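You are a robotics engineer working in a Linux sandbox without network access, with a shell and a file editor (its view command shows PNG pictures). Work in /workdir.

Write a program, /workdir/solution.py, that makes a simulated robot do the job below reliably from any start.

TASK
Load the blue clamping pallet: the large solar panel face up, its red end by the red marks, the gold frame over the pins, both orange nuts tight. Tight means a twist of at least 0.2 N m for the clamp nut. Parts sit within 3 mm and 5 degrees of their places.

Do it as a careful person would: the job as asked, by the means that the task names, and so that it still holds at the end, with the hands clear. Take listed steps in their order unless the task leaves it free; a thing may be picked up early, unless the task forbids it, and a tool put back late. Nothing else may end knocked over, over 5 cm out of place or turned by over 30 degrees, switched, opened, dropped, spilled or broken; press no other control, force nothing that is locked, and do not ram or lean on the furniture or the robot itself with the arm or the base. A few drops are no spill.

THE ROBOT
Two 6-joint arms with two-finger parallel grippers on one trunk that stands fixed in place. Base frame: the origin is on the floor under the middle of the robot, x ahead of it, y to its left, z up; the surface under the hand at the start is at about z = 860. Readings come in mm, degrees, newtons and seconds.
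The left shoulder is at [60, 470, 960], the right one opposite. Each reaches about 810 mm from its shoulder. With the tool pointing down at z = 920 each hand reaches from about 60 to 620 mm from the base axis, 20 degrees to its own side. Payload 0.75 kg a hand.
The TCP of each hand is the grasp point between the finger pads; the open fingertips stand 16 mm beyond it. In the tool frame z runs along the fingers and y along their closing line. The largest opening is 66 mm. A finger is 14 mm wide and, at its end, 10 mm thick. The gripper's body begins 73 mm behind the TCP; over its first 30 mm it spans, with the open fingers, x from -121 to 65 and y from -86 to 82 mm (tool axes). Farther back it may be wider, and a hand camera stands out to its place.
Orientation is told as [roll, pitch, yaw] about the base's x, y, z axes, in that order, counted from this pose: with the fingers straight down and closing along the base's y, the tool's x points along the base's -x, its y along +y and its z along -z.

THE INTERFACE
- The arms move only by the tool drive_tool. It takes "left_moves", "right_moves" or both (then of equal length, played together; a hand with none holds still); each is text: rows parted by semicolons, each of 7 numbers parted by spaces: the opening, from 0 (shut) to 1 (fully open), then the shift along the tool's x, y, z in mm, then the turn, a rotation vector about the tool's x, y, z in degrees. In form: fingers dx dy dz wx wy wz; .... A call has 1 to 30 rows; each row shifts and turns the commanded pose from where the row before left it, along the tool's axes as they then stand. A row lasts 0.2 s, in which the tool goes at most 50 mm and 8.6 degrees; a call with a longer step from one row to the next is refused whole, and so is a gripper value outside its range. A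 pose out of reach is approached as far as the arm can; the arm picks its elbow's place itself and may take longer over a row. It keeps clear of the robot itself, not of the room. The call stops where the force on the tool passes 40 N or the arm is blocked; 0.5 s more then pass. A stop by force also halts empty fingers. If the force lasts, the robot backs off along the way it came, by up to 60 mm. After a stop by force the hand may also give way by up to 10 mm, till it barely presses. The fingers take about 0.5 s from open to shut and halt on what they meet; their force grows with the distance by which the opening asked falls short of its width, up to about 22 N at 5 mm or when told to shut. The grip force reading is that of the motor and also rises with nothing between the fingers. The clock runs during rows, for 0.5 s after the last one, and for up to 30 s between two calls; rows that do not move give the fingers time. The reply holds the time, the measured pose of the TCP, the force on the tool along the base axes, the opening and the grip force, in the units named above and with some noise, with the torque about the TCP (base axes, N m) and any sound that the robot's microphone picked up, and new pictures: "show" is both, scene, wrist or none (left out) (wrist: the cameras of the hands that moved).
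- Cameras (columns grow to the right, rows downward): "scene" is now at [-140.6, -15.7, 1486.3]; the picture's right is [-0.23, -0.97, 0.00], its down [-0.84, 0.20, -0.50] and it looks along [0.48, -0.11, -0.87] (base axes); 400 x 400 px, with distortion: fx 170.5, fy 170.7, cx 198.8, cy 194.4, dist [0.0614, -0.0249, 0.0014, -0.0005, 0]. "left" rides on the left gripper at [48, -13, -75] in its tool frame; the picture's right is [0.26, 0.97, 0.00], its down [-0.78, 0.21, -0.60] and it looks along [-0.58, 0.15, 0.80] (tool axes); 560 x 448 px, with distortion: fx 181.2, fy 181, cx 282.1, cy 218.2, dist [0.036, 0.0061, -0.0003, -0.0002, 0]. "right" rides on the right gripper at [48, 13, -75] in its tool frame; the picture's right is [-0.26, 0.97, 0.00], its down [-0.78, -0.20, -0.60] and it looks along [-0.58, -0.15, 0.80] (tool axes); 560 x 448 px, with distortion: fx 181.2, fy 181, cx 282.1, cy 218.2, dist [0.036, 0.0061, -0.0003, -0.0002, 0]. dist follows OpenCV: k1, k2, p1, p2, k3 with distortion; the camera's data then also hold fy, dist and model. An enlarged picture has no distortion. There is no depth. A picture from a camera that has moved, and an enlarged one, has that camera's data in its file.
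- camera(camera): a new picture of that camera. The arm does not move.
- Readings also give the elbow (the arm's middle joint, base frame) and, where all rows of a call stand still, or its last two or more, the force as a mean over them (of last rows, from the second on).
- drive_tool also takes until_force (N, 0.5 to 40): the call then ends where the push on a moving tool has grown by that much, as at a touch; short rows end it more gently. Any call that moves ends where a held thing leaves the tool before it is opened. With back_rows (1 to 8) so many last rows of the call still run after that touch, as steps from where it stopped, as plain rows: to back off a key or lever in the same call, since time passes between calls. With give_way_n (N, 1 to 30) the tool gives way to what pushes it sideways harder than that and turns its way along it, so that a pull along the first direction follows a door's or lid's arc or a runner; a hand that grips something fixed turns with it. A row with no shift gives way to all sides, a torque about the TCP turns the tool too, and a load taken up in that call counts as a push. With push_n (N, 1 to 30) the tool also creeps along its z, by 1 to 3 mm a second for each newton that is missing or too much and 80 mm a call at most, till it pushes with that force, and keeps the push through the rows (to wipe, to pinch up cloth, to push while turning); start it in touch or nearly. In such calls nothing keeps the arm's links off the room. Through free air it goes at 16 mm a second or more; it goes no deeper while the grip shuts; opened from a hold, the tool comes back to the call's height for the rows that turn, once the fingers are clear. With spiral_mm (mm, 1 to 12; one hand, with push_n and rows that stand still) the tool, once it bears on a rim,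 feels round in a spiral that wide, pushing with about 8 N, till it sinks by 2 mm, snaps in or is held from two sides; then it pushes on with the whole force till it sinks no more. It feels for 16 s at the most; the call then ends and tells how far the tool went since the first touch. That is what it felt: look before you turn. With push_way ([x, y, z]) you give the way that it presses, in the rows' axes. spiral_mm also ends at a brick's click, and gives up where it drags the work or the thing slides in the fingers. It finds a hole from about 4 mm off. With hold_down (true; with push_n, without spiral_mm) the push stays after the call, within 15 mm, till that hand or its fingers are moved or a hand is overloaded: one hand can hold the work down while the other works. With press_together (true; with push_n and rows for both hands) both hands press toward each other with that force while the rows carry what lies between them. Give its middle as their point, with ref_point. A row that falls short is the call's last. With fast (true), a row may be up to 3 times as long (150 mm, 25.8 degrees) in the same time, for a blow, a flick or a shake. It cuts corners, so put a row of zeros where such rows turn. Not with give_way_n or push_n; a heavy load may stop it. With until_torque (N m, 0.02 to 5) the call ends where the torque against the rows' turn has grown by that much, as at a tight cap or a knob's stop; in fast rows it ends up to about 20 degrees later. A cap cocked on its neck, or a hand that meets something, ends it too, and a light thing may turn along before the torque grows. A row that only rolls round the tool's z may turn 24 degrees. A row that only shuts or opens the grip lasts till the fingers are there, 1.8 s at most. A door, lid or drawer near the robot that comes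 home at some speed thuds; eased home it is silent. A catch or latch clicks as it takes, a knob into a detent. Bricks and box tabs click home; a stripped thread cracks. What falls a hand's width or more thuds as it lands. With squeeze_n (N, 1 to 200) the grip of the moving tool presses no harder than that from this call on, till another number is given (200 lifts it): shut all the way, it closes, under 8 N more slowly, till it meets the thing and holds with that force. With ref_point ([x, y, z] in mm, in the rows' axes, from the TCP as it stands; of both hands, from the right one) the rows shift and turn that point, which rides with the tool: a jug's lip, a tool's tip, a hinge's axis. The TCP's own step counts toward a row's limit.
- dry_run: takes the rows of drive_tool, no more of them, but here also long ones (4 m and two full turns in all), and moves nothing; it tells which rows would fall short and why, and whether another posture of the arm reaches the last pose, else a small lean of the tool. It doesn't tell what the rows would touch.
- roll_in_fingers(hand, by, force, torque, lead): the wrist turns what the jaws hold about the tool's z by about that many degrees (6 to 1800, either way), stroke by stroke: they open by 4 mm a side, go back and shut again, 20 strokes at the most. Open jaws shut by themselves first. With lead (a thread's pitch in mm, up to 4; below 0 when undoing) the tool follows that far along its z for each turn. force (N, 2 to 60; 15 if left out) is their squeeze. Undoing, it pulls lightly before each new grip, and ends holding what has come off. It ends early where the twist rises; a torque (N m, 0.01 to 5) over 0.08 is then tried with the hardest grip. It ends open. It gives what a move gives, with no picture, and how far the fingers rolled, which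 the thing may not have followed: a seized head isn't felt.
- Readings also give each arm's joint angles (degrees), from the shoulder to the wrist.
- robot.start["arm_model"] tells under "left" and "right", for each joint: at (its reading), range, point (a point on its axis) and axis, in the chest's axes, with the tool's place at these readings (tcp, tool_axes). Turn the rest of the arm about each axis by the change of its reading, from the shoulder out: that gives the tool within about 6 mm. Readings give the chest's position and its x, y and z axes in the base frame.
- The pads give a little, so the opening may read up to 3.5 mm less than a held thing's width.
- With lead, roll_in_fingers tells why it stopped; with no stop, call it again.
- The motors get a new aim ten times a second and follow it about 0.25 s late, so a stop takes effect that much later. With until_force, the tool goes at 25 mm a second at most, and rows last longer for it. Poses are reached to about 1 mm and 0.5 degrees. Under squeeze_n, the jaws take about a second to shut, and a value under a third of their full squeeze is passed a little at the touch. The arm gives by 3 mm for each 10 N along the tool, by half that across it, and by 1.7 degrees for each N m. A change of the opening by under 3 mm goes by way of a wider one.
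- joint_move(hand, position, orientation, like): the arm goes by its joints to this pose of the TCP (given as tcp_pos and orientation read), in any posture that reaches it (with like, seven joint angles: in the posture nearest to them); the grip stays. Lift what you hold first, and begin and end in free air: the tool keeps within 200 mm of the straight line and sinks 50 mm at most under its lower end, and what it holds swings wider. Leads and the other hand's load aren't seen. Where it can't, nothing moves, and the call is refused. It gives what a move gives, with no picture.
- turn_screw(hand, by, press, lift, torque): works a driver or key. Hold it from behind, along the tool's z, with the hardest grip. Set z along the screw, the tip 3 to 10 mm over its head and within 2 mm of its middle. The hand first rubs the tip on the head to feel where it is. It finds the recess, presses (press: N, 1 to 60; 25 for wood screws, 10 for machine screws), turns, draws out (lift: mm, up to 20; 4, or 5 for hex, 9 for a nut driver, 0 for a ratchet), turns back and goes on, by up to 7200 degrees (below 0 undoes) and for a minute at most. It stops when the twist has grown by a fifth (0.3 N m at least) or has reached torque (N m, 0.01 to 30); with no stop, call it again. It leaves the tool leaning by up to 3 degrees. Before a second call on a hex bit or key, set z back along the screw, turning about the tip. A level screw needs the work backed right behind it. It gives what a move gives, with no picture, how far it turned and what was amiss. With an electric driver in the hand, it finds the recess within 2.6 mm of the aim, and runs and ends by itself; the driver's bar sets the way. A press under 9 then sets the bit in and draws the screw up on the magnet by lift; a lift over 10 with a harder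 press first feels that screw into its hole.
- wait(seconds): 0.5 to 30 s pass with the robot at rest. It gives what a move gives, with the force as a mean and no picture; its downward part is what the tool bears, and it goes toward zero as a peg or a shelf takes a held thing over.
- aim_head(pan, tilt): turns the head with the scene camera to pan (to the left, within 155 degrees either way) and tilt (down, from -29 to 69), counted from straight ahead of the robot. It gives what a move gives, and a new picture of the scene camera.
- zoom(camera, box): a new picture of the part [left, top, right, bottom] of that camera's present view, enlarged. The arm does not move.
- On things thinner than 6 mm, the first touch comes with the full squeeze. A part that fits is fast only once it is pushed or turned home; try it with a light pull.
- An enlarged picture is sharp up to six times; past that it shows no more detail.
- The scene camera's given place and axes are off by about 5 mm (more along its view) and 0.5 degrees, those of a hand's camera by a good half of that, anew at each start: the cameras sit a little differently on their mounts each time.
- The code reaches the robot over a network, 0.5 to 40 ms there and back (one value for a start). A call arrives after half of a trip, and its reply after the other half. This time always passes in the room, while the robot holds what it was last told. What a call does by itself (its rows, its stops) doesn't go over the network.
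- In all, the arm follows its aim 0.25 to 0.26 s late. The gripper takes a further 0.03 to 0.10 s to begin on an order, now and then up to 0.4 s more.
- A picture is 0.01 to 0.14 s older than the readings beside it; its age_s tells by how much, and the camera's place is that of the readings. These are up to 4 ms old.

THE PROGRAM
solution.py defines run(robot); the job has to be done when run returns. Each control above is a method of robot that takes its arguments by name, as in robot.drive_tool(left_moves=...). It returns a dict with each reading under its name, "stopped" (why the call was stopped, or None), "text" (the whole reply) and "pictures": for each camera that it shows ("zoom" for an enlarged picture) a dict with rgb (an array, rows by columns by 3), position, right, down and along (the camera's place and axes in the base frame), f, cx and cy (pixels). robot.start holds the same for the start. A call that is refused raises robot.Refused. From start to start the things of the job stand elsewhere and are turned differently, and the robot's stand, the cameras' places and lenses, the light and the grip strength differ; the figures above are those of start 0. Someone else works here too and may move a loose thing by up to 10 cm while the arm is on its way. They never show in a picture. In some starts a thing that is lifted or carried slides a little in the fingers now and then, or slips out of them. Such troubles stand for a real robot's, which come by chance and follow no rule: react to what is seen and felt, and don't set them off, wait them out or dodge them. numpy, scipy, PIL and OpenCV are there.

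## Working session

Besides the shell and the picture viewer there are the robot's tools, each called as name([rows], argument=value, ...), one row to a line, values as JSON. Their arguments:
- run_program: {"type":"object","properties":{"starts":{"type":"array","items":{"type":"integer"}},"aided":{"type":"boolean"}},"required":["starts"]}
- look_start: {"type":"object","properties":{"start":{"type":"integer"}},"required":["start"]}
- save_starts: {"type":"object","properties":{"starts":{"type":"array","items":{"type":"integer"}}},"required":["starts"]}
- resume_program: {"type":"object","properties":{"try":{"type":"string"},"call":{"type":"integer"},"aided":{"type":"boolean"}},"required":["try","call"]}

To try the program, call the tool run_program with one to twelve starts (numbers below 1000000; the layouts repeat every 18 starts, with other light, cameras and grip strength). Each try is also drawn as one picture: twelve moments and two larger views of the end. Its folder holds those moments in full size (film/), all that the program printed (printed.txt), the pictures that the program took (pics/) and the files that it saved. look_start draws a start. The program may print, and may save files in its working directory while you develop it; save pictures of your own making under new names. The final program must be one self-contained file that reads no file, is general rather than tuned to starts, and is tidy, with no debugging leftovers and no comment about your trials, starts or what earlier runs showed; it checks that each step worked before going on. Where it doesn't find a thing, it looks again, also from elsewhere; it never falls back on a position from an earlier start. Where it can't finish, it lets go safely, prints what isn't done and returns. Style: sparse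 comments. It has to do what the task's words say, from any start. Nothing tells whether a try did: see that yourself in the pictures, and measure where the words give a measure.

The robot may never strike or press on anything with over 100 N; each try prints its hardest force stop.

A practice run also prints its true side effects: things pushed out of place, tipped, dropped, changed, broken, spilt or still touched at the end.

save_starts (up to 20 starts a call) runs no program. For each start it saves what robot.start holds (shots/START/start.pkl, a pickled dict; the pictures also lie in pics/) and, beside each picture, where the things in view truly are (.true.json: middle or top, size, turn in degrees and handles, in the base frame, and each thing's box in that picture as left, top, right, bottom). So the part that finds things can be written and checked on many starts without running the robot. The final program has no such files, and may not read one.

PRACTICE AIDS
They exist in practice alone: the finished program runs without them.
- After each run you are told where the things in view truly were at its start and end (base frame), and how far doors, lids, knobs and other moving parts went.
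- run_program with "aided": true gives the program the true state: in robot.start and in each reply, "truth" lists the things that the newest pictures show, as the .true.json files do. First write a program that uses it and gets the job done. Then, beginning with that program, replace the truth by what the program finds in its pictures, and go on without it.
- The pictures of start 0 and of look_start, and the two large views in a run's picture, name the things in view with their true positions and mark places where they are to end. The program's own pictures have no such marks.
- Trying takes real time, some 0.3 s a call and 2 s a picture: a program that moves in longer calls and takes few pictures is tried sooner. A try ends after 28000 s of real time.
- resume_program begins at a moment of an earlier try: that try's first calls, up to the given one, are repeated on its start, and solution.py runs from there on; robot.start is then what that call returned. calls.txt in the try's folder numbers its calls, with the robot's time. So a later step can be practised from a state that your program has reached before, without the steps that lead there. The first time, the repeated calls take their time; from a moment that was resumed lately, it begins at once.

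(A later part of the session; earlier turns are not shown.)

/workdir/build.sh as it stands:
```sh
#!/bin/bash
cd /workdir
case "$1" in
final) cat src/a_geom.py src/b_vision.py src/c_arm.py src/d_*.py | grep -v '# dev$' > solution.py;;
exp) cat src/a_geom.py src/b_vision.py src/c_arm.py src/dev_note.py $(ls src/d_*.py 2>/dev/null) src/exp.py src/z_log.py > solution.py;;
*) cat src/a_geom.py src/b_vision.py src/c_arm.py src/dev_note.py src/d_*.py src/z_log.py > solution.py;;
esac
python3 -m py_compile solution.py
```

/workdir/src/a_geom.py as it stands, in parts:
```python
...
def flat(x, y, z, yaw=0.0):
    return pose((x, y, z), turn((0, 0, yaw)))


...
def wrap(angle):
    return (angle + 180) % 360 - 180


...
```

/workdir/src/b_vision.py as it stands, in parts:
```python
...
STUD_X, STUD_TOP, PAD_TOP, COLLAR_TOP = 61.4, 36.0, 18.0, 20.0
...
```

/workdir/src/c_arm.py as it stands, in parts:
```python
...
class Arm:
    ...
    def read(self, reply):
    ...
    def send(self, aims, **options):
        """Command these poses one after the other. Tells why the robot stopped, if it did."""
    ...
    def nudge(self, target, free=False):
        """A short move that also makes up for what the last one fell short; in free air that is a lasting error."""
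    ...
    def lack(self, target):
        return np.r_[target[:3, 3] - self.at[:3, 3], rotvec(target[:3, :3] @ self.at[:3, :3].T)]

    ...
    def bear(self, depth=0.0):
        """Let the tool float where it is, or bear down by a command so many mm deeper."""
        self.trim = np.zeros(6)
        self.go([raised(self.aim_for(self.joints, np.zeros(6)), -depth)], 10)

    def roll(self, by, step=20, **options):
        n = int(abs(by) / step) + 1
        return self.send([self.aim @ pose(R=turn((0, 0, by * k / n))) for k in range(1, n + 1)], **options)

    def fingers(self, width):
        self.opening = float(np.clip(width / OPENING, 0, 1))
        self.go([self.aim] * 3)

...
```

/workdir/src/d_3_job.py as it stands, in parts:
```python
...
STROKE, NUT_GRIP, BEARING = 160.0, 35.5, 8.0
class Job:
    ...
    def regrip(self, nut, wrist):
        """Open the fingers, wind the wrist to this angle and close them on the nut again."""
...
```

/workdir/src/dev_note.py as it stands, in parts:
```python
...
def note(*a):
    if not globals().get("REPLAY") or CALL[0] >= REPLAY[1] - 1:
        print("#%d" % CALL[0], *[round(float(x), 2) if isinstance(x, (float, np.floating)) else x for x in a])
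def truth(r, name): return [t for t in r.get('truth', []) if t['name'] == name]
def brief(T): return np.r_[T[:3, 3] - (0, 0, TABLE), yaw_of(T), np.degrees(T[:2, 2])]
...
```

```bash
cd /workdir && cat src/d_1_scene.py src/d_2_plan.py
```

```text
# ---------------------------------------------------------------- the things on the bench

BENCH_DEPTH = 275.0


def grip_pose(station, tip, flip, lean):
    """A tool pose in a part's own frame; `tip` is the height of the fingers' lowest corner."""
    R = turn((0, 0, flip)) @ turn((0, -lean, 0)) @ DOWN
    return pose((station, 0, tip + 7 * abs(np.sin(np.radians(lean)))), R) @ pose((0, 0, -TIP))


class Part:
    """A loose thing. `T` is where it lies; `seat` is its place on the pallet, once it is there.

    A grip is `width` wide and puts the fingertips at the height `tip`, or at most `slack` higher. Grips farther from
    the middle or more leaning than `seating` allows serve only to move the thing about."""

    def __init__(self, name, shape, doubt, width=0, opening=OPENING, tip=0, slack=3, stations=(0,), flips=(0, 180), leans=(0,),
                 seating=(0, 0), seats=(), dragged=False, extra=()):
        self.name, self.shape, self.doubt, self.seats, self.dragged = name, shape, doubt, seats, dragged
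        self.width, self.opening, self.tip, self.slack = width, opening, tip, slack
        self.T = self.seat = None
        self.boxes = np.array([*shape.boxes, *extra])
        self.half = np.abs(shape.corners[:, :2]).max(0)
        options = np.array(list(itertools.product(stations, flips, leans)), float)
        self.grips = np.array([grip_pose(x, tip, flip, lean) for x, flip, lean in options])
        self.costs = 25 * (options[:, 0] / self.half[0]) ** 2 + np.abs(options[:, 2]) / 3 + (options[:, 2] / 10) ** 2
        self.seating = np.flatnonzero((np.abs(options[:, ::2]) <= seating).all(1))

    def solids(self):
        return [carry(self.T, points) for points in self.shape.solids]

    def footprint(self):
        x, y = (np.linspace(-h, h, int(h / 5) + 2) for h in self.half)
        return carry(self.T, [(i, j, 0) for i in x for j in y])[:, :2]

    def depth(self, points):
        """How far points lie under this part's upper surface."""
        local = carry(inv(self.T), points)[..., None, :]
        over = ((local[..., :2] > self.boxes[:, [0, 2]] - 1) & (local[..., :2] < self.boxes[:, [1, 3]] + 1)).all(-1)
        return np.where(over, self.boxes[:, 5] - local[..., 2], -99).max(-1)


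def room(half, poses, points):
    """The gap between a rectangle at each of these poses and the nearest of the points."""
    gaps = []
    for some in np.array_split(poses, len(poses) // 500 + 1):
        local = (points - some[:, None, :2, 3]) @ some[:, :2, :2]
        gaps.append((np.abs(local) - half).max(-1).min(-1))
    return np.concatenate(gaps)


def front_edge(views):
    """The x of the bench's front edge: a step in brightness, with a slot every 40 mm behind it."""
    xs = np.arange(190.0, 720)
    ground = np.stack(np.meshgrid(xs, np.arange(-150.0, 400, 4), [TABLE], indexing="ij"), -1)[:, :, 0]
    rows = [view.sample(view.rgb.min(2) / np.percentile(view.rgb, 80), view.project(ground), np.nan) for view in views]
    light = np.nan_to_num(np.ma.median(np.ma.masked_invalid(np.hstack(rows)), 1).filled(0))
    slot = np.minimum(np.roll(light, 8), np.roll(light, -8)) - light
    scores = [slot[k + 20:k + 221:40].sum() + 2 * (light[k + 2:k + 14].mean() - light[k - 12:k - 1].mean()) for k in range(12, 300)]
    return xs[12 + np.argmax(scores)]


class Bench:
    """What lies where, as last seen."""

    def __init__(self, robot):
        self.robot = robot
        self.pallet = Part("pallet", PALLET, (15, 15, 15, 6, 6, 8), 58.3, tip=12, stations=(-35, 35), leans=(0, 10, 20, 30, 36), dragged=True)
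        self.panel = Part("panel", PANEL, (15, 15, 15, 12, 12, 8), 50, 59, slack=1, stations=(-27, -16, -8, 0, 8, 16, 27),
                          leans=(-10, 0, 10, 20, 30), seating=(27, 30), seats=[flat(0, 0, PAD_TOP)])
        self.frame = Part("frame", FRAME, (15, 15, 15, 6, 6, 8), 56, tip=1.5, stations=(-55, 0, 55), leans=(-10, 0, 10, 20, 30, 36),
                          seating=(0, 20), seats=[flat(0, 0, PAD_TOP + 3)], dragged=True)
        self.nuts = [Part("nut", NUT, (15, 15, 4, 0.2, 0.2, 0.2), 25, 38, tip=4, flips=range(0, 360, 30), leans=(0, 15, 30),
                          seats=[flat(STUD_X, 0, STUD_TOP, 180), flat(-STUD_X, 0, STUD_TOP)]) for _ in range(2)]
        self.board = Part("board", BOARD, (15, 15, 2, 1, 1, 8), extra=RIBS)
        self.parts = [self.pallet, self.frame, self.panel, *self.nuts, self.board]
        self.front = None

    def loose(self, *but):
        return [p for p in self.parts if p.T is not None and p.seat is None and p not in but]

    def put(self, part, T):
        part.T = T
        for rider in self.parts:
            if rider.seat is not None and part is self.pallet:
                rider.T = T @ rider.seat

    def fit(self, part, views, guesses, doubt=None):
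        """The best fit from these guesses, or None where the part does not show there."""
        fit = max((Fit(views, part.shape, T, doubt or part.doubt) for T in guesses), key=lambda f: f.count * f.share, default=None)
        if fit: note("  fit", part.name, len(VIEWS) - 1, fit.count, fit.share, brief(fit.T), fit.spread)  # dev
        if fit and VIEWS and views[0].pic is VIEWS[-1]["pic"]: VIEWS[-1]["fits"].append((shape_name(part.shape), fit.T, views[0].hidden))  # dev
        if fit is None or fit.count < 30 or fit.share < 0.45:
            return None
        if part is self.frame and key_contrast(views, fit.T @ flat(0, 0, 0, 180)) > key_contrast(views, fit.T) + 25:
            fit.T = fit.T @ flat(0, 0, 0, 180)
        return fit

    def seek(self, part, views, area, levels, yaws=range(0, 360, 5), count=1):
        yaws = [0] if part in self.nuts else yaws
        places = [place for level in levels for place in search(views, part.shape, area, level, yaws, count)]
        note("  seek", part.name, [(round(float(s), 2), brief(T)[:4]) for s, T in places])  # dev
        return [T for score, T in places if score > max(0.15, 0.6 * max(score for score, _ in places))]

    def scene_views(self, pan, tilt):
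        whole = self.robot.aim_head(pan=pan, tilt=tilt)["pictures"]["scene"]
        near, far = (240, 620) if self.front is None else (self.front, self.front + BENCH_DEPTH)
        views = []
        for y in (-280, 20, 320):
            uv = project(whole, carry(inv(camera_pose(whole)), corners((near, far, y - 170, y + 170, TABLE, TABLE))))
            pic = self.robot.zoom(camera="scene", box=box_round(whole, uv))["pictures"]["zoom"]
            views.append(View(pic, camera_pose(pic)))
        return views

    def survey(self, views):
        """Find all that is not yet on the pallet. Tells what is missing."""
        if self.front is None:
            self.front = front_edge(views)
            note("front", self.front)  # dev
        missing, found = [], []
        for part in self.parts:
            area = (self.front + 0.9 * part.half[1], self.front + BENCH_DEPTH, -420, 580)
            if part.seat is None:
                others = [solid for other in found if other is not self.pallet for solid in other.solids()]
                clear = [view.without(others) for view in views]
                free = [view.without(self.pallet.solids()) for view in clear] if self.pallet in found else clear
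                doubt = (15, 15, 15, 12, 12, 8) if part is self.panel else (15, 15, 1, 0.5, 0.5, 8)
                fit = self.fit(part, free, self.seek(part, free, area, [TABLE], count=3), doubt)
                if fit is None and self.pallet in found and part is not self.board:
                    fit = self.fit(part, clear, self.seek(part, clear, around(self.pallet.T, 110), [TABLE + 15, TABLE + 30], count=2))
                if fit is None:
                    missing.append(part)
                    continue
                self.put(part, fit.T)
            found.append(part)
        return missing


def around(T, reach):
    return T[0, 3] - reach, T[0, 3] + reach, T[1, 3] - reach, T[1, 3] + reach


def key_contrast(views, T):
    """How much the spot where the frame's key hole should be differs from the gold beside it."""
    spots = np.array([(x, y, 0) for x in (-1, 0, 1) for y in (-1, 0, 1)]) + (*KEY, 8)
    pairs = [(view.colour_at(carry(T, spots)), view.colour_at(carry(T, spots - (0, 12, 0)))) for view in views]
    return max((np.linalg.norm(hole.mean(0) - gold.mean(0)) for hole, gold in pairs if len(hole) and len(gold)), default=np.nan)


# ---------------------------------------------------------------- choosing grips and moves

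BARRED = 1000.0
SPARE = 12.0
BODY = np.array([(x, y * side, -73.0) for x, y in ((-121, 30), (-38, 86), (32, 86), (65, 28)) for side in (1, -1)])


def bar(over):
    return np.where(over > 0, BARRED + 10 * over, 0)


class Planner:
    """Costs come as arrays over (..., hand, grip); BARRED or more means that it cannot be done."""

    def __init__(self, bench):
        self.bench = bench

    def strain(self, tools, spare=0.0):
        """The cost of tool poses, by the arm's reach and by the room under the gripper's body."""
        body = carry_all(tools, BODY)
        floor = TABLE + np.interp(body[..., 0] - self.bench.front, (270, 280, 310, 320), (38, 66, 66, 88))
        overs = [np.maximum(overreach(hand, tools) + spare, 2 * (floor - body[..., 2]).max(-1)) for hand in SIDE]
        return np.stack([bar(over) + 0.2 * excess(over, -25) for over in overs], -2)

    def taking(self, part):
        """The cost of gripping a part where it lies, with the things round it in the fingers' way."""
        lowest = carry(part.T, part.shape.corners)[:, 2].min() - TABLE
        tools = raised(part.T, -lowest if lowest < 2.5 else 0) @ part.grips
        across = np.linspace(part.width / 2 + 2, part.opening / 2 + 10, 6)
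        tips = carry_all(tools, np.array([(x, y, TIP) for x in (-7, 0, 7) for y in (*across, *-across)]))
        others = [p for p in self.bench.parts if p.T is not None and p is not part and (p.seat is None or part is not self.bench.pallet)]
        rise = np.max([TABLE - tips[..., 2]] + [p.depth(tips) for p in others], (0, 2))
        return self.strain(tools) + bar(rise - part.slack) + 4 * np.clip(rise, -1, 3) + 4 + part.costs

    def seating(self, part, pallet=None):
        """The cost of holding a part in its seat, with the pallet where it is or at supposed poses."""
        poses, spare = (self.bench.pallet.T, 0) if pallet is None else (pallet, SPARE)
        costs = [self.strain((poses @ seat)[..., None, :, :] @ part.grips[part.seating], spare) for seat in part.seats]
        if part in self.bench.nuts:
            return sum(cost.min(-1, keepdims=True) for cost in costs)
        return costs[0]

    def loading(self, part, pallet=None, lies=None):
        """The cost of bringing a part to its seat with one grip, over its seating grips; `lies` are supposed poses of it."""
        take = self.taking(part) if lies is None else self.strain(lies[:, None] @ part.grips, SPARE) + part.costs
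        return take[..., part.seating] + self.seating(part, pallet)

    def gap(self, part, places):
        """The free room round a part at these places."""
        bench, poses = self.bench, flats(places.reshape(-1, 3))
        middle = np.abs(poses[:, 0, 3] - bench.front - BENCH_DEPTH / 2)
        gap = BENCH_DEPTH / 2 - middle - np.abs(poses[:, 0, :2]) @ part.half
        for other in bench.loose(part):
            near = np.linalg.norm(poses[:, :2, 3] - other.T[:2, 3], axis=1) < np.hypot(*part.half) + np.hypot(*other.half) + 40
            if near.any():
                gap[near] = np.minimum(gap[near], room(part.half, poses[near], other.footprint()))
        return gap.reshape(places.shape[:-1])

    def free_places(self, part, turns, dragged):
        """Places that the part can be brought to, each with a cost for its distance and its lack of room."""
        start, front = place_of(part.T), self.bench.front
        xs, ys = np.arange(front + 25, front + BENCH_DEPTH, 10), np.arange(min(start[1], -120) - 30, 400, 10)
        goals = np.array(list(itertools.product(xs, ys, start[2] + np.array(turns))))
        margin = 14 if dragged else 22
        goals = goals[self.gap(part, goals) > margin]
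        if dragged:
            least = min(margin, self.gap(part, start) - 2)
            for t in np.arange(1, 10) / 10:
                goals = goals[self.gap(part, start + (goals - start) * t) > least]
        travel = 0.03 * np.linalg.norm(goals - start, axis=1)
        return goals, travel + 0.3 * excess(40, self.gap(part, goals))

    def best_move(self, part, outlook):
        """The move of a part after which `outlook` of its pose is lowest: (cost, hand, grip, place)."""
        dragged = part.dragged and part.T[2, 3] < TABLE + 5
        goals, cost = self.free_places(part, [0] if part in self.bench.nuts else range(-105, 106, 15) if dragged else range(-180, 180, 20), dragged)
        tools = flats(goals)[:, None] @ part.grips
        grips = self.taking(part) + self.strain(tools, SPARE / 2)
        for k, hand in enumerate(SIDE):
            spin = sum(heading(hand, tools)) - sum(heading(hand, part.T @ part.grips))
            grips[:, k] += BARRED * (dragged & (np.abs(spin - goals[:, 2:] + yaw_of(part.T)) > 90))
        able = grips.min((1, 2), initial=np.inf) < BARRED
        if not able.any():
            return np.inf, None, None, None
        goals, grips = goals[able], grips[able]
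        total = grips + (cost[able] + outlook(flats(goals)))[:, None, None]
        goal, hand, grip = np.unravel_index(np.where(grips < BARRED, total, np.inf).argmin(), total.shape)
        return total[goal, hand, grip], list(SIDE)[hand], grip, goals[goal]

    def best_slide(self, part):
        """The nearest place on the bare table for a part that lies where no grip fits."""
        goals, cost = self.free_places(part, [0], False)
        if not len(goals):
            raise Trouble("there is no room for the %s" % part.name)
        reach = self.strain(flats(goals)[:, None] @ part.grips, SPARE).min((1, 2))
        return goals[(5 * cost + reach).argmin()]


def cheapest(cost):
    return cost.min((-2, -1))
```

```bash
cd /workdir && cat src/d_3_job.py
```

```text
# ---------------------------------------------------------------- the job

FIRM = (3, 3, 1, 0.5, 0.5, 2)
STROKE, NUT_GRIP, BEARING = 160.0, 35.5, 8.0


class Job:
    def __init__(self, robot):
        self.arms = {hand: Arm(robot, hand) for hand in SIDE}
        self.bench = Bench(robot)
        self.plan = Planner(self.bench)
        self.arm = self.home = self.origin = None
        self.surveyed = self.inspected = False

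    # -------- seeing

    def calibrate(self):
        for arm in self.arms.values():
            arm.park()
            found = [arm.find_camera()]
            for yaw in (-60, 20):
                if found[-1][0] < 0.85:
                    arm.move(upright(330, 330 * SIDE[arm.hand], 1010, yaw * SIDE[arm.hand]))
                    found.append(arm.find_camera())
            arm.mount = max(found, key=lambda f: f[0])[1]
            arm.park()

    def survey(self):
        for arm in self.arms.values():
            arm.park()
        self.arm, self.inspected = None, False
        for pan, tilt in ((0, 50), (-15, 56), (15, 44)):
            missing = [part for part in self.bench.survey(self.bench.scene_views(pan, tilt)) if part is not self.bench.board]
            if not missing:
                self.surveyed = True
                return
        raise Trouble("the %s cannot be found" % missing[0].name)

    def picture(self, *parts, margin=0.0):
        arm = self.arm
        if arm.held:
            self.bench.put(arm.held, arm.at @ arm.held_at)
        points = np.vstack([carry(part.T, part.shape.corners) for part in parts])
        return arm.view(np.vstack([points + (x, y, 0) for x in (-margin, margin) for y in (-margin, margin)]))

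    def see(self, part, view=None, reach=0.0, doubt=None):
        """Measure a part with the working hand's camera, searching within `reach` of where it was."""
        arm, bench = self.arm, self.bench
        view = view or self.picture(part, margin=0.6 * reach)
        if arm.held not in (None, part):
            view = view.without(arm.held.solids())
        guesses = [part.T]
        if reach:
            places = bench.seek(part, [view], around(part.T, reach), [part.T[2, 3]], yaw_of(part.T) + np.arange(-16, 17, 4))
            guesses += [pose(T[:3, 3], turn((0, 0, yaw_of(T) - yaw_of(part.T))) @ part.T[:3, :3]) for T in places]
        fit = bench.fit(part, [view], guesses, doubt)
        if fit is None:
            raise Trouble("the %s is not where it was" % part.name)
        lies_flat = part.dragged and not arm.held and not doubt and fit.share > 0.7 and part.T[2, 3] < TABLE + 5
        bench.put(part, arm.learn(fit.T, TABLE) if lies_flat else fit.T)
        if part is arm.held:
            arm.held_at = inv(arm.at) @ part.T

    def face(self, part):
        """Bring the camera to where it shows the whole part."""
        way = unit(part.T[:2, 3] - shoulder(self.arm.hand)[:2])
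        self.arm.opening = 1.0
        self.arm.hover(upright(*(part.T[:2, 3] - 70 * way), TABLE + 110, np.degrees(np.arctan2(way[1], way[0]))))

    def use(self, hand):
        """Make this arm the working one: the other goes aside, and this one takes its bearings on the pallet."""
        if self.arm is not self.arms[hand]:
            if self.arm:
                self.arm.park()
            self.arm = self.arms[hand]
            self.face(self.bench.pallet)
            self.see(self.bench.pallet, reach=45)
            self.see(self.bench.pallet)
        return self.arm

    def inspect_panel(self):
        """Measure how the panel lies on the board: the room for the fingers depends on it."""
        panel, board = self.bench.panel, self.bench.board
        self.use("right" if panel.T[1, 3] < 40 else "left")
        self.face(panel)
        self.see(panel, reach=40)
        self.see(panel)
        if board.T is not None and np.linalg.norm(board.T[:2, 3] - panel.T[:2, 3]) < 170:
            view = self.picture(board, margin=20).without(panel.solids())
            guesses = self.bench.seek(board, [view], around(board.T, 35), [TABLE], yaw_of(board.T) + np.arange(-8, 9, 2))
            fit = self.bench.fit(board, [view], guesses)
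            board.T = fit.T if fit else board.T
        self.inspected = True

    # -------- handling

    def take(self, part, hand, k):
        """Close the fingers on a part with its k-th grip."""
        arm, grip = self.use(hand), part.grips[k]
        note("TAKE", part.name, hand, k, untwist(grip @ pose((0, 0, TIP), DOWN)))  # dev
        part.costs[k] += 5
        arm.opening = part.opening / OPENING
        arm.hover(part.T @ grip)
        self.see(part, reach=35)
        if overreach(hand, part.T @ grip) > FULL_STRETCH - EASY_STRETCH or self.plan.taking(part)[list(SIDE).index(hand), k] > BARRED + 200:
            raise Trouble("the %s needs another grip" % part.name)
        for above in (28, 14):
            if arm.lower(part.T @ grip, above):
                raise Trouble("the fingers met something over the %s" % part.name)
            self.see(part)
        thin = part is self.bench.panel
        arm.lower(part.T @ grip, -4 if thin else 0, 8 if thin else 3)
        note("  down", arm.lack(part.T @ grip), arm.force)  # dev
        if -arm.lack(part.T @ grip)[2] > part.slack + 1.5:
            raise Trouble("the fingers did not get down beside the %s" % part.name)
        arm.bear(3)
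        arm.fingers(0)
        note("  shut", arm.width, arm.force, arm.lack(part.T @ grip))  # dev
        self.check_grip(part)
        arm.held, arm.held_at, self.origin = part, inv(arm.at) @ part.T, part.T
        self.see(part, reach=8)
        part.costs[k] -= 5

    def check_grip(self, part):
        if not -4.5 < self.arm.width - part.width < 2.5:
            raise Trouble("the %s is not held" % part.name)

    def lift(self):
        arm = self.arm
        arm.rise()
        self.check_grip(arm.held)
        self.see(arm.held)
        note("  held", untwist(inv(arm.held_at) @ pose((0, 0, TIP), DOWN)))  # dev

    def release(self):
        arm, part = self.arm, self.arm.held
        arm.bear(3)
        self.bench.put(part, arm.at @ arm.held_at)
        arm.held = None
        arm.fingers(part.opening)
        arm.rise()

    def set_down(self, T):
        arm = self.arm
        target = T @ inv(arm.held_at)
        arm.hover(target)
        arm.lower(target, -3, 8)
        self.release()

    def shift(self, part, hand, k, goal):
        """Bring a part to another place on the table; heavy ones slide there."""
        note("SHIFT", part.name, hand, k, place_of(part.T), goal)  # dev
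        planned, dragged = yaw_of(part.T), part.dragged and part.T[2, 3] < TABLE + 5
        self.take(part, hand, k)
        arm = self.arm
        if dragged:
            start, self.origin = place_of(part.T), None
            start[2] = planned + wrap(start[2] - planned)
            if part is self.bench.pallet and self.home is None:
                self.home = start
            stops = flats(np.linspace(start, goal, 9)) @ inv(flats(start)) @ arm.at
            arm.move(*stops[1:], step=8)
            arm.nudge(stops[-1])
            self.check_grip(part)
            self.release()
        else:
            self.lift()
            self.set_down(flats(goal))
        self.see(part, reach=20)

    def slide(self, part):
        """Draw a flat part out onto the bare table under the shut fingertips."""
        arm, goal = self.arm, self.plan.best_slide(part)
        note("SLIDE", place_of(part.T), goal)  # dev
        touch = flat(0, 0, 3 + TIP)

        def target():
            return pose((part.T @ touch)[:3, 3], upright(0, 0, 0, heading(arm.hand, part.T @ pose(R=DOWN))[0])[:3, :3])

        arm.hover(target())
        self.see(part, reach=20)
        arm.fingers(0)
        if not arm.lower(target(), -5, 10):
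            raise Trouble("the %s was not felt" % part.name)
        way = goal[:2] - part.T[:2, 3]
        steps = int(np.linalg.norm(way) / 3) + 1
        for _ in range(steps):
            arm.go([shifted(arm.aim, (*way / steps, np.clip(0.3 * (arm.force[2] - 11), -1.5, 1.5)))])
            note("   slide", arm.at[:3, 3], arm.force) if LOUD else 0  # dev
        arm.rise()
        self.surveyed = False

    def align(self, seat, reach=0.0):
        """Measure the held part and the pallet in one picture. Tells the tool's goal and how far the part is off its seat."""
        arm, pallet = self.arm, self.bench.pallet
        self.check_grip(arm.held)
        view = self.picture(pallet, arm.held, margin=0.5 * reach)
        self.see(arm.held, self.picture(arm.held) if arm.held in self.bench.nuts else view)
        self.see(pallet, view, reach, (15, 15, 2, 1, 1, 8) if reach else FIRM)
        off = untwist(inv(pallet.T @ seat) @ arm.held.T)
        note("  off", off, arm.force)  # dev
        return pallet.T @ seat @ inv(arm.held_at), off

    def insert(self, seat, entry, play, depth):
        """Lower the held part into its seat. It enters `entry` above it and must come within `depth` of it."""
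        arm = self.arm
        arm.hover(self.bench.pallet.T @ seat @ inv(arm.held_at))
        target, off = self.align(seat, 25)
        if overreach(arm.hand, target) > FULL_STRETCH - EASY_STRETCH:
            raise Trouble("the pallet is out of reach")
        for above in (entry + 13, entry + 5):
            arm.lower(target, above)
            target, off = self.align(seat)
        for _ in range(6):
            arm.lower(target, -4, entry + 8)
            target, off = self.align(seat)
            if off[2] < depth and np.abs(off[:2]).max() < play:
                return
            arm.move(raised(arm.at, 7), step=5)
            target, off = self.align(seat)
        raise Trouble("the %s does not go into its place" % arm.held.name)

    def off_seat(self, part, seat):
        """How far a part that was let go on the pallet is off its seat."""
        pallet = self.bench.pallet
        view = self.picture(pallet)
        self.see(part, self.picture(part) if part in self.bench.nuts else view)
        self.see(pallet, view.without(part.solids()), doubt=FIRM)
        off = untwist(inv(pallet.T @ seat) @ part.T)
        note("  SEATED", part.name, off)  # dev
        return off

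    def place_panel(self, panel):
        seat = panel.seats[0]
        self.insert(seat, 2, 1.3, 1.2)
        self.release()
        off = self.off_seat(panel, seat)
        if np.abs(off[:2]).max() > 1.6 or np.abs(off[3:5]).max() > 1.3 or off[2] > 1.6:
            raise Trouble("the panel is not down in its nest")
        panel.seat, self.bench.pallet.shape = seat, PALLET_WITH_PANEL

    def place_frame(self, frame):
        seat = frame.seats[0]
        self.insert(seat, 15, 2.5, 3)
        self.release()
        off = self.off_seat(frame, seat)
        if np.abs(off).max() > 2.5:
            raise Trouble("the frame is not down over the pins")
        frame.seat, self.bench.pallet.shape = seat, PALLET_WITH_FRAME

    def place_nut(self, nut):
        arm, pallet = self.arm, self.bench.pallet
        taken = [other.seat[0, 3] for other in self.bench.nuts if other.seat is not None]
        seat = next(seat for seat in nut.seats if all(x * seat[0, 3] < 0 for x in taken))
        twisted = heading(arm.hand, pallet.T @ seat @ pose(R=DOWN))[1]
        seat = seat @ flat(0, 0, 0, np.clip(twisted, -140, 140) - twisted)
        arm.held_at = pose(arm.held_at[:3, 3], DOWN)
        self.insert(seat, 0, 1.8, 1.5)
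        arm.bear(BEARING)
        arm.roll(-STROKE - arm.joints[5])
        arm.roll(STROKE - arm.joints[5])
        arm.held, nut.seat = None, flat(seat[0, 3], 0, STUD_TOP - 2.5)
        self.run_down(nut)

    def regrip(self, nut, wrist):
        """Open the fingers, wind the wrist to this angle and close them on the nut again."""
        arm, pallet = self.arm, self.bench.pallet
        arm.bear()
        arm.fingers(nut.opening)
        arm.roll(wrist - arm.joints[5])
        self.see(pallet, doubt=(5, 5, 2, 0.5, 0.5, 4))
        self.see(nut)
        off = carry(inv(pallet.T @ nut.seat), nut.T[:3, 3])
        note("  nut off", off)  # dev
        if np.hypot(*off[:2]) > 4:
            raise Trouble("the nut is not on its stud")
        target = upright(*nut.T[:2, 3], pallet.T[2, 3] + NUT_GRIP + TIP, sum(heading(arm.hand, arm.at)))
        for _ in range(8):
            if (np.abs(arm.lack(target)[:3]) < (1, 1, 1.5)).all():
                break
            arm.nudge(target)
        note("  regrip", arm.lack(target))  # dev
        arm.fingers(0)
        self.check_grip(nut)

    # -------- the order of the work

    def pending(self):
        """The parts that are still to be loaded, in their order."""
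        bench = self.bench
        nuts = sorted(bench.nuts, key=lambda nut: np.linalg.norm(nut.T[:2, 3] - bench.pallet.T[:2, 3]))
        return [part for part in (bench.panel, bench.frame, *nuts) if part.seat is None]

    def fetch(self, part, later):
        """Pick a part up if one grip reaches both it and its seat; else move the pallet or the part to make that so."""
        plan = self.plan
        cost = plan.loading(part)
        if cost.min() < BARRED:
            hand, k = np.unravel_index(cost.argmin(), cost.shape)
            self.take(part, list(SIDE)[hand], part.seating[k])
            self.lift()
            return True

        def ahead(pallet=None):
            return 0.02 * sum(cheapest(plan.loading(other, pallet)) for other in later)

        moves = [(*plan.best_move(self.bench.pallet, lambda poses: cheapest(plan.loading(part, poses)) + ahead(poses)), self.bench.pallet),
                 (*plan.best_move(part, lambda poses: cheapest(plan.loading(part, lies=poses)) + ahead()), part)]
        best, hand, k, goal, thing = min(moves, key=lambda move: move[0])
        note("PLAN", part.name, cost.min(), [m[0] for m in moves])  # dev
        if part is self.bench.panel and plan.taking(part).min() >= BARRED:
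            self.slide(part)
        elif best < cost.min() + ahead():
            self.shift(thing, hand, k, goal)
        else:
            raise Trouble("the %s cannot be brought to the pallet" % part.name)
        return False

    def bring_home(self):
        """Slide the pallet back toward where it stood. Tells whether it is there."""
        def away(poses):
            turned = wrap(np.degrees(np.arctan2(poses[..., 1, 0], poses[..., 0, 0])) - self.home[2])
            return np.hypot(np.linalg.norm(poses[..., :2, 3] - self.home[:2], axis=-1), 1.5 * turned)

        pallet = self.bench.pallet
        if self.home is None or away(pallet.T) < 25:
            return True
        best, hand, k, goal = self.plan.best_move(pallet, lambda poses: 5 * away(poses))
        if hand is None or away(flats(goal)) > away(pallet.T) - 5:
            raise Trouble("the pallet cannot be brought back")
        self.shift(pallet, hand, k, goal)
        return False

    def advance(self):
        """Do the next piece of the job. Tells whether any was left."""
        bench = self.bench
        if not self.surveyed:
            self.survey()
        parts = self.pending()
        if parts:
            part = parts[0]
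            if part is bench.panel and not self.inspected:
                self.inspect_panel()
            if self.fetch(part, parts[1:]):
                {"panel": self.place_panel, "frame": self.place_frame, "nut": self.place_nut}[part.name](part)
            return True
        return not self.bring_home()

    def let_go(self):
        """Put back what the hand holds, and take the hand away."""
        arm = self.arm
        self.surveyed = False
        if arm is None:
            return
        try:
            if arm.held and self.origin is not None:
                self.check_grip(arm.held)
                self.set_down(self.origin)
        except Trouble:
            pass
        arm.held = None
        arm.fingers(max(arm.width + 9, 38))
        arm.rise()


def run(robot):
    job = Job(robot)
    job.calibrate()
    for _ in range(12):
        try:
            if not job.advance():
                break
        except (Trouble, robot.Refused) as trouble:
            note("TROUBLE", trouble)  # dev
            job.let_go()
```

```bash
cd /workdir && cat src/dev_note.py src/exp.py src/z_log.py; ls; ls runs | tail -5; cat show.py; cat sim.py
```

```text
np.set_printoptions(precision=2, suppress=True, linewidth=200)
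CALL = [0]
def note(*a):
    if not globals().get("REPLAY") or CALL[0] >= REPLAY[1] - 1:
        print("#%d" % CALL[0], *[round(float(x), 2) if isinstance(x, (float, np.floating)) else x for x in a])
def truth(r, name): return [t for t in r.get('truth', []) if t['name'] == name]
def brief(T): return np.r_[T[:3, 3] - (0, 0, TABLE), yaw_of(T), np.degrees(T[:2, 2])]
VIEWS = []
LOUD = False
def shape_name(shape): return [k for k, v in globals().items() if v is shape][0]
REPLAY=("027",87)
def tr(a):
    p = truth(a.reply, "clamping pallet"); n = [t for t in truth(a.reply, "clamp nut") if t["centre"][2] > 880]
    return [t["centre"] + [t["yaw"]] for t in p + n], (wrap(n[0]["yaw"] - p[0]["yaw"]) if p and n else None)
def run_down(self, nut):
    a = self.arm
    for k in range(4):
        self.regrip(nut, -STROKE)
        a.bear(BEARING)
        a.roll(STROKE - a.joints[5], show="wrist"); note("stroke", k, a.torque, a.force, brief(a.at), *tr(a))
        if k == 3: raise SystemExit
Job.run_down = run_down
_r0 = run
def run(robot):
    try: _r0(robot)
    except SystemExit: pass

import pickle as _pk, glob as _gl
REPLAY = globals().get("REPLAY")
class _Rec:
    def __init__(s,robot):
        s._r=robot;s.Refused=robot.Refused;s.old=[]
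        if REPLAY: s.old=_pk.load(open(_gl.glob('/workdir/runs/%s*/calls.pkl'%REPLAY[0])[0],'rb'))[:REPLAY[1]+1]
        s.start=s.old[0][2] if s.old else robot.start;s.log=[('start',{},s.start)]
    def __getattr__(s,n):
        f=getattr(s._r,n)
        def g(**k):
            i=len(s.log)
            if i<len(s.old):
                assert s.old[i][0]==n,(i,n,s.old[i][0]);r=s.old[i][2]
            else: r=f(**k)
            s.log.append((n,k,r));CALL[0]=i;return r
        return g
_run=run
def run(robot):
    rec=_Rec(robot)
    try: _run(rec)
    finally:
        _pk.dump(rec.log,open('calls.pkl','wb'));_pk.dump(VIEWS,open('views.pkl','wb'))
__pycache__
ba.py
ba2.py
ba3.py
build.sh
dv.py
jl.py
kin.py
lag.py
lay.py
map.py
mont.py
pics
refine.py
runs
s2.py
s3.py
shots
show.py
sim.py
solution.py
src
start0
sv.py
sysid.py
t1.py
t2.py
t3.py
tab.py
tmp
024_start13
025_start13
026_start13
027_start13
028_start13
exec(open('/workdir/dv.py').read())
vs=views(sys.argv[1]);raw='raw' in sys.argv
ims=[]
for k in [int(a) for a in sys.argv[2:] if a!='raw']:
    v=vs[k];im=up(v.pic['rgb'][...,::-1] if raw else draw(v,[(globals()[n] if isinstance(n,str) else n,T,h) for n,T,h in v.d['fits']]))
    cv2.putText(im,str(k),(5,20),0,.7,(0,0,255),2);ims.append(im)
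mont(ims,'/workdir/tmp/a.png',min(3,len(ims)) if len(ims)!=4 else 2)
# kinematic dry run of the planner on the true layouts
exec(open('lay.py').read().split("if __name__")[0])
import random
FR={0:233,1:333,2:283,3:233,4:384,5:233,6:233,7:233,8:333,9:333,10:283,11:283,12:233,13:233,14:233,15:233,16:233,17:283}
def note(*a): pass
class Dry(Job):
    def __init__(s,k,rng=None):
        L=layout(k);b=s.bench=Bench(None);s.plan=Planner(b);s.home=None;s.log=[];b.front=FR[k];s.rng=rng
        def T(t): return flat(*t['centre'][:2],TABLE,t['yaw'])
        b.pallet.T=T(L['clamping pallet'][0]);b.frame.T=T(L['clamp frame'][0])
        for n,t in zip(b.nuts,L['clamp nut']): n.T=T(t)
        if 'ribbed parts board' in L:
            B,P,d=panel_in_board(L);b.board.T=B;b.panel.T=B@P
        else: b.panel.T=T(L['large solar panel'][0])
        if rng is not None:
            off=np.r_[rng.uniform(-12,12,2),0];b.front+=off[0]
            for p in b.parts:
                if p.T is not None: p.T=shifted(p.T,off)
            p=[b.pallet,b.frame,b.panel,*b.nuts][rng.integers(5)]
            for _ in range(50):
                a=rng.uniform(0,6.3);g=place_of(p.T)+np.r_[rng.uniform(30,100)*np.array([np.cos(a),np.sin(a)]),rng.uniform(-30,30)]
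                if s.plan.gap(p,g)>8: p.T=flats(g);s.log.append('[moved %s %s]'%(p.name,g.round()));break
    def g(s,part,k):
        G=part.grips[k];return '%+d/%d'%(round((G@pose((0,0,TIP)))[0,3]),round(np.degrees(np.arcsin(-G[2,0]))))
    def take(s,part,hand,k): s.log.append('%s:%s %s'%(part.name.upper(),hand[0],s.g(part,k)))
    def lift(s): pass
    def shift(s,part,hand,k,goal):
        s.log.append('%s:%s %s ->%d,%d,%+d'%(part.name,hand[0],s.g(part,k),goal[0],goal[1],goal[2]-yaw_of(part.T)))
        if part is s.bench.pallet and s.home is None: s.home=place_of(part.T)
        s.bench.put(part,flats(goal+(s.rng.uniform(-4,4,3) if s.rng is not None else 0)))
    def slide(s,part):
        g=s.plan.best_slide(part);s.log.append('slide %s'%(g-place_of(part.T)).round());part.T=flats(g)
    def go(s):
        try:
            for _ in range(16):
                todo=s.pending()
                if todo:
                    if s.fetch(todo[0],todo[1:]):
                        p=todo[0];p.seat=p.seats[-(len(todo)==1)];s.bench.put(s.bench.pallet,s.bench.pallet.T)
                elif s.bring_home(): return True
            s.log.append('LOOP')
        except Trouble as t: s.log.append('TROUBLE %s'%t)
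if __name__=='__main__':
  seeds=int(sys.argv[1])
  for k in [int(a) for a in sys.argv[2:]] or range(18):
    for seed in range(seeds) if seeds else [None]:
        t=time.time();d=Dry(k,None if seed is None else np.random.default_rng(seed*100+k));ok=d.go()
        if seed is None or not ok: print(k,seed,round(time.time()-t),' | '.join(d.log[:9]+d.log[9:][-1:]),flush=True)
```

```bash
cd /workdir && python3 - <<'E'
import re
p='src/d_3_job.py';s=open(p).read()
s=s.replace("""        arm.bear(3)
        arm.fingers(0)
        note("  shut\"""","""        for _ in range(4):
            if not thin and arm.lack(part.T @ grip)[2] > 1.5:
                arm.nudge(part.T @ grip)
        arm.bear(3 if thin else 0)
        arm.fingers(0)
        note("  shut\"""")
s=s.replace("""        seat = seat @ flat(0, 0, 0, np.clip(twisted, -140, 140) - twisted)
""","""        seat = seat @ flat(0, 0, 0, np.clip(twisted, -60, 140) - twisted)
""")
s=s.replace("""        arm.bear(BEARING)
        arm.roll(-STROKE - arm.joints[5])
        arm.roll(STROKE - arm.joints[5])
        arm.held, nut.seat = None, flat(seat[0, 3], 0, STUD_TOP - 2.5)
""","""        arm.held, nut.seat = None, flat(seat[0, 3], 0, STUD_TOP - 2.5)
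""")
open(p,'w').write(s)
p='src/d_1_scene.py';s=open(p).read()
s=s.replace("25, 38, tip=4,","25, 38, tip=5,")
open(p,'w').write(s)
E
cat > src/exp.py <<'E'
REPLAY=None
def tr(a):
    p = truth(a.reply, "clamping pallet"); n = [t for t in truth(a.reply, "clamp nut") if t["centre"][2] > 880]
    return [t["centre"] + [t["yaw"]] for t in p + n], (wrap(n[0]["yaw"] - p[0]["yaw"]) if p and n else None)
def run_down(self, nut):
    a = self.arm
    for k in range(9):
        a.bear(BEARING)
        ts = []
        while a.joints[5] < STROKE - 5:
            st = a.roll(min(20, STROKE - a.joints[5]), step=21)
            ts.append(a.torque)
            if st or abs(a.torque) > 0.15: break
        a.send([a.aim], show="wrist")
        note("stroke", k, a.joints[5], np.array(ts), a.force, a.width, brief(a.at), *tr(a))
        if st or abs(ts[-1]) > 0.15: raise SystemExit
        self.regrip(nut, -STROKE)
Job.run_down = run_down
_r0 = run
def run(robot):
    try: _r0(robot)
    except SystemExit: pass
E
./build.sh exp
```

```text
(no output)
```

run_program(starts=[13], aided=true)

```text
start 13: the program ran to its end; ended at 524 s after 536 calls; force stops 0; side effects: none; picture: runs/029_start13/film.png
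truly, at the start (base frame, mm): clamping pallet middle [373.0, -23.0, 878.0], turned -39.0 degrees; large solar panel middle [379.0, -253.0, 875.0], turned -50.0 degrees; clamp frame middle [369.0, 163.0, 864.0], turned 166.0 degrees; clamp nut middle [354.0, 253.0, 867.0], turned -78.0 degrees; clamp nut middle [446.0, 257.0, 867.0], turned -7.0 degrees; ribbed parts board middle [394.0, -236.0, 867.0], turned -85.0 degrees; stopper switch middle [575.0, 150.0, 924.0], turned to 0.0 degrees (shut 0.0, open 90.0); emergency stop button middle [575.0, -80.0, 939.0], slid to 0.0 (shut 0.0, open 8.0); belt switch middle [575.0, 205.0, 924.0], turned to 50.0 degrees (shut 0.0, open 100.0); clamp switch middle [575.0, 95.0, 924.0], turned to 0.0 degrees (shut 0.0, open 90.0); main switch middle [575.0, -15.0, 923.0], turned to 90.0 degrees (shut 0.0, open 90.0); wiping sponge middle [550.0, -172.0, 871.0]; reset button middle [575.0, 40.0, 917.0], slid to -0.0 (shut 0.0, open 4.0); ink pad middle [553.0, -250.0, 865.0], turned -90.0 degrees; rubber stamp middle [555.0, -312.0, 890.0], turned -2.0 degrees
truly, at the end (base frame, mm): clamping pallet middle [367.0, 74.0, 878.0], turned 37.0 degrees; large solar panel middle [367.0, 74.0, 879.0], turned 37.0 degrees; clamp frame middle [368.0, 74.0, 885.0], turned 37.0 degrees; clamp nut middle [355.0, 249.0, 867.0], turned -77.0 degrees; clamp nut middle [446.0, 257.0, 867.0], turned -7.0 degrees; belt switch middle [575.0, 205.0, 924.0], turned to 50.0 degrees (shut 0.0, open 100.0); stopper switch middle [575.0, 150.0, 924.0], turned to 0.0 degrees (shut 0.0, open 90.0); clamp switch middle [575.0, 95.0, 924.0], turned to 0.0 degrees (shut 0.0, open 90.0); reset button middle [575.0, 40.0, 917.0], slid to -0.0 (shut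 0.0, open 4.0); ribbed parts board middle [394.0, -236.0, 867.0], turned -85.0 degrees; main switch middle [575.0, -15.0, 923.0], turned to 90.0 degrees (shut 0.0, open 90.0); rubber stamp middle [555.0, -312.0, 890.0], turned -2.0 degrees; ink pad middle [553.0, -250.0, 865.0], turned -90.0 degrees; emergency stop button middle [575.0, -80.0, 939.0], slid to 0.0 (shut 0.0, open 8.0); wiping sponge middle [550.0, -172.0, 871.0]; test button middle [771.0, 165.0, 905.0], slid to -0.0 (shut 0.0, open 4.0)
truly, parts that move: stopper switch turns from 0 (shut) to 90 (open) degrees: 0 at the start, 0 to 0 on the way, 0 at the end; emergency stop button slides from 0 (shut) to 8 (open) mm: 0 at the start, 0 to 0 on the way, 0 at the end; belt switch turns from 0 (shut) to 100 (open) degrees: 50 at the start, 50 to 50 on the way, 50 at the end; clamp switch turns from 0 (shut) to 90 (open) degrees: 0 at the start, 0 to 0 on the way, 0 at the end; main switch turns from 0 (shut) to 90 (open) degrees: 90 at the start, 90 to 90 on the way, 90 at the end; reset button slides from 0 (shut) to 4 (open) mm: -0 at the start, -0 to -0 on the way, -0 at the end; test button slides from 0 (shut) to 4 (open) mm: -0 at the start, -0 to -0 on the way, -0 at the end
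21, array([329.07, 128.  ,   0.  ,  35.  ])), (0.12, array([ 413.07,  102.  ,    0.  , -145.  ]))]
#490   fit pallet 97 336 0.8 [370.32  72.83   0.64  36.83  -0.29   0.39] [0.71 0.36 0.9  0.33 0.31 0.19]
#490   seek nut [(0.92, array([354.48, 248.  ,   0.  ,   0.  ])), (0.89, array([444.48, 256.  ,   0.  ,   0.  ])), (0.0, array([356.48,  68.  ,   0.  ,   0.  ]))]
#490   fit nut 97 173 1.0 [449.5  257.29  -0.14  -0.64   0.08   0.03] [0.97 0.47 0.99 0.5  0.5  7.99]
#490   seek nut [(0.92, array([354.48, 248.  ,   0.  ,   0.  ])), (0.0, array([348.48,  96.  ,   0.  ,   0.  ])), (0.0, array([394.48,  56.  ,   0.  ,   0.  ]))]
#490   fit nut 97 144 1.0 [358.76 249.41  -0.12  -0.25   0.06   0.03] [0.82 0.49 0.99 0.5  0.5  8.  ]
#490   seek board [(0.64, array([ 399.82, -240.  ,    0.  ,  -85.  ])), (0.34, array([ 281.82, -420.  ,    0.  ,    0.  ])), (0.27, array([ 391.82, -190.  ,    0.  ,  -10.  ]))]
#490   fit board 97 251 0.57 [ 408.88 -238.03    0.11  -89.51    0.04    0.02] [0.5  0.96 0.97 0.45 0.35 0.39]
#492   seek pallet [(0.22, array([375.32,  77.83,   0.64,  40.83]))]
#492   fit pallet 98 140 1.0 [374.98  75.34   0.6   38.67   0.25   1.41] [0.95 0.95 1.26 1.98 2.72 1.26]
#493   fit pallet 99 139 1.0 [374.8   77.31  -0.02  39.2    0.33  -0.29] [0.67 0.63 0.76 1.28 1.95 0.95]
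#493 TAKE nut left 0 [0. 0. 5. 0. 0. 0.]
#495   seek nut [(0.91, array([359.76, 248.41,  -0.12,   0.  ]))]
#495   fit nut 100 117 0.81 [360.46 248.22  -0.34   0.     0.06   0.03] [0.21 0.09 0.48 0.2  0.2  0.2 ]
#501   fit nut 101 99 0.69 [360.22 248.47  -0.93   0.     0.05   0.03] [0.12 0.07 0.25 0.2  0.2  0.2 ]
#505   fit nut 102 104 0.72 [360.5  247.97  -1.02   0.     0.06   0.03] [0.11 0.06 0.2  0.2  0.2  0.2 ]
#509   down [-0.47  1.01  1.52  0.15  0.16 -0.19] [-2.4  0.5  4.1]
#515   shut 23.5 [ 0.9 -0.2  2.8] [ 0.87  0.47  1.52 -0.16 -0.11  0.26]
#516   seek nut [(0.86, array([358.5 , 247.97,  -1.02,   0.  ]))]
#516   fit nut 103 79 0.78 [360.46 247.7   -1.13  -0.     0.06   0.03] [0.12 0.07 0.18 0.2  0.2  0.2 ]
#518   fit nut 104 79 0.76 [359.72 247.62  48.07  -0.1    0.79  -0.52] [0.11 0.07 0.17 0.2  0.2  0.2 ]
#518   held [-1.82 -0.43  4.82  0.15  0.1  -0.26]
#521   fit nut 106 88 0.85 [ 421.35  116.5    53.37 -104.05    0.57   -0.43] [0.14 0.08 0.21 0.2  0.2  0.2 ]
#521   seek pallet [(0.12, array([375.87,  70.23,   0.03,  39.19]))]
#521   fit pallet 106 0 0.0 [374.87  77.23   0.03  39.19   0.3   -0.27] [15. 15.  2.  1.  1.  8.]
#521 TROUBLE the pallet is not where it was
```

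```bash
cd /workdir; grep -v "seek\|  fit" runs/029_start13/printed.txt | cut -c1-170 | head -70; python3 show.py 029 105 106
```

```text
#4 camera left [ 47.64 -15.3  -74.89] 0.86
#6 camera right [ 49.21  16.47 -72.83] 0.9
#10 front 237.0
#16 TAKE panel right 31 [0. 0. 0. 0. 0. 0.]
#35   down [ 0.65 -0.39  6.4   0.1  -0.29 -0.  ] [-4.2 -1.9  1. ]
#37   shut 48.7 [1.4 2.6 6.1] [-0.46 -1.15  7.53 -0.13  0.04 -0.3 ]
#40   held [-0.54 -0.01 -7.89 -0.61  0.42 -0.21]
#42   off [-0.99 -1.06 42.85 -0.95 -0.15  0.42] [-11.  -15.3  -2.9]
#51   off [ 0.33  0.28 12.5  -0.11 -0.04 -0.  ] [10.  14.2  0.7]
#53   off [ 0.6  -2.39  4.45 -0.46 -0.06 -0.04] [ 6.3  9.3 -1.9]
#58   off [ 0.49  0.2   0.87  0.77  0.27 -0.08] [ 8.8 11.8  9. ]
#62   SEATED panel [ 0.38  0.5   0.91 -0.39  0.3  -0.14]
#66 TAKE frame left 14 [  0.     0.     2.72   0.   -10.     0.  ]
#77 TROUBLE the frame is not where it was
#87 TAKE frame left 14 [  0.     0.     2.72   0.   -10.     0.  ]
#104   down [ 0.79 -0.07 -0.25 -0.08 -0.2   0.15] [ 5.6 -5.1  2. ]
#106   shut 55.4 [ 5.3 -4.3  3.2] [ 1.2   0.8  -0.19 -0.01 -0.13  0.24]
#109   held [  1.06   0.07   2.46   0.16 -10.18  -0.26]
#111   off [ 0.6   5.47 30.98  0.81  0.66 -0.29] [-10.6  19.9  -3.9]
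#113   off [ 1.32 -0.67 25.01  0.16  0.12  0.33] [ 12.  -20.3   0.1]
#117   off [-0.93 -1.44 19.17 -0.15 -0.07 -0.06] [ 12.1 -19.4   0.6]
#127   off [ 0.35 -0.08  0.76 -0.05  0.09 -0.05] [-2.   4.5 10.7]
#131   SEATED frame [ 0.49 -0.21  1.03 -0.08  0.04  0.03]
#131 PLAN nut 1916.58 [np.float64(13.000817337127767), np.float64(61.9274434916627)]
#131 SHIFT pallet left 0 [373.97 -31.04 -35.52] [372.    70.    39.48]
#131 TAKE pallet left 0 [-35.   0.  12.   0.   0.   0.]
#146   down [ 0.29  0.05 -0.02 -0.14 -0.05  0.11] [-5.   9.5  0.7]
#148   shut 57.9 [-8.5 14.4 -0.7] [ 0.44 -0.19 -0.47 -0.14 -0.05  0.11]
#155 TAKE nut left 0 [0. 0. 5. 0. 0. 0.]
#175   down [-0.18  0.36 -0.02 -0.02  0.05  0.08] [-2.9  0.6  3.5]
#177   shut 23.5 [-5.6  4.7  0.8] [ 0.33  1.25 -1.36 -0.21 -0.05 -0.07]
#180   held [-1.29 -0.38  7.43  0.2   0.05  0.07]
#183 TROUBLE the pallet is not where it was
#205 TAKE nut left 0 [0. 0. 5. 0. 0. 0.]
#223   down [ 0.57  0.15  0.41  0.35  0.02 -0.07] [ 1.2 -2.1  4.8]
#225   shut 23.5 [ 0.6 -0.1  2.4] [ 1.08 -0.23  0.85  0.29 -0.06  0.23]
#228   held [-2.11 -0.41  5.57 -0.3   0.04 -0.23]
#231 TROUBLE the pallet is not where it was
#252 TAKE nut left 0 [0. 0. 5. 0. 0. 0.]
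#270   down [ 0.27 -0.51  1.09 -0.01 -0.07 -0.05] [-4.3  4.8  0. ]
#272   shut 23.5 [ 4.9 -2.8  7. ] [-0.01 -0.67  1.96  0.04  0.14 -0.6 ]
#275   held [-1.2  -0.43  4.08 -0.04 -0.15  0.6 ]
#278 TROUBLE the pallet is not where it was
#300 TAKE nut left 0 [0. 0. 5. 0. 0. 0.]
#317   down [ 0.3  -0.11  1.28 -0.09 -0.03  0.13] [-4.2  2.8  2.9]
#319   shut 23.6 [ 3.1 -2.1  6.4] [ 0.14 -0.8   1.72 -0.09 -0.03  0.13]
#322   held [-0.94 -0.37  7.11  0.09  0.02 -0.13]
#325   off [-8.24  1.09 18.78 -0.6   0.17 -0.12] [-10.6  10.2  -2.4]
#330 TROUBLE the pallet is not where it was
#352 TAKE nut left 0 [0. 0. 5. 0. 0. 0.]
#371   down [-0.33  0.39  0.43  0.12  0.1  -0.07] [-1.3  1.5  3.5]
#373   shut 23.6 [ 2.4 -1.2  0.6] [-0.96  0.49  1.08  0.11  0.23 -0.11]
#376   held [-1.04 -0.42  5.05 -0.1  -0.25  0.11]
#379 TROUBLE the pallet is not where it was
#401 TAKE nut left 0 [0. 0. 5. 0. 0. 0.]
#419   down [ 0.89  1.25  0.1   0.1  -0.09  0.13] [-0.3 -0.2  3.9]
#421   shut 23.4 [-0.8 -0.1  1.6] [ 0.78  1.69  0.1   0.23 -0.06  0.08]
#424   held [-1.21 -0.47  6.28 -0.23  0.05 -0.17]
#427 TROUBLE the pallet is not where it was
#447 TAKE nut left 0 [0. 0. 5. 0. 0. 0.]
#462   down [-0.74  0.29 -0.33  0.18  0.21 -0.15] [ 1.1 -1.1  4.4]
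#464   shut 23.2 [-1.6  0.4  0.5] [-1.36 -0.07  0.76  0.24  0.29 -0.45]
#467   held [-0.62 -0.46  6.11 -0.24 -0.31  0.45]
#470 TROUBLE the pallet is not where it was
#493 TAKE nut left 0 [0. 0. 5. 0. 0. 0.]
#509   down [-0.47  1.01  1.52  0.15  0.16 -0.19] [-2.4  0.5  4.1]
#515   shut 23.5 [ 0.9 -0.2  2.8] [ 0.87  0.47  1.52 -0.16 -0.11  0.26]
#518   held [-1.82 -0.43  4.82  0.15  0.1  -0.26]
#521 TROUBLE the pallet is not where it was
```

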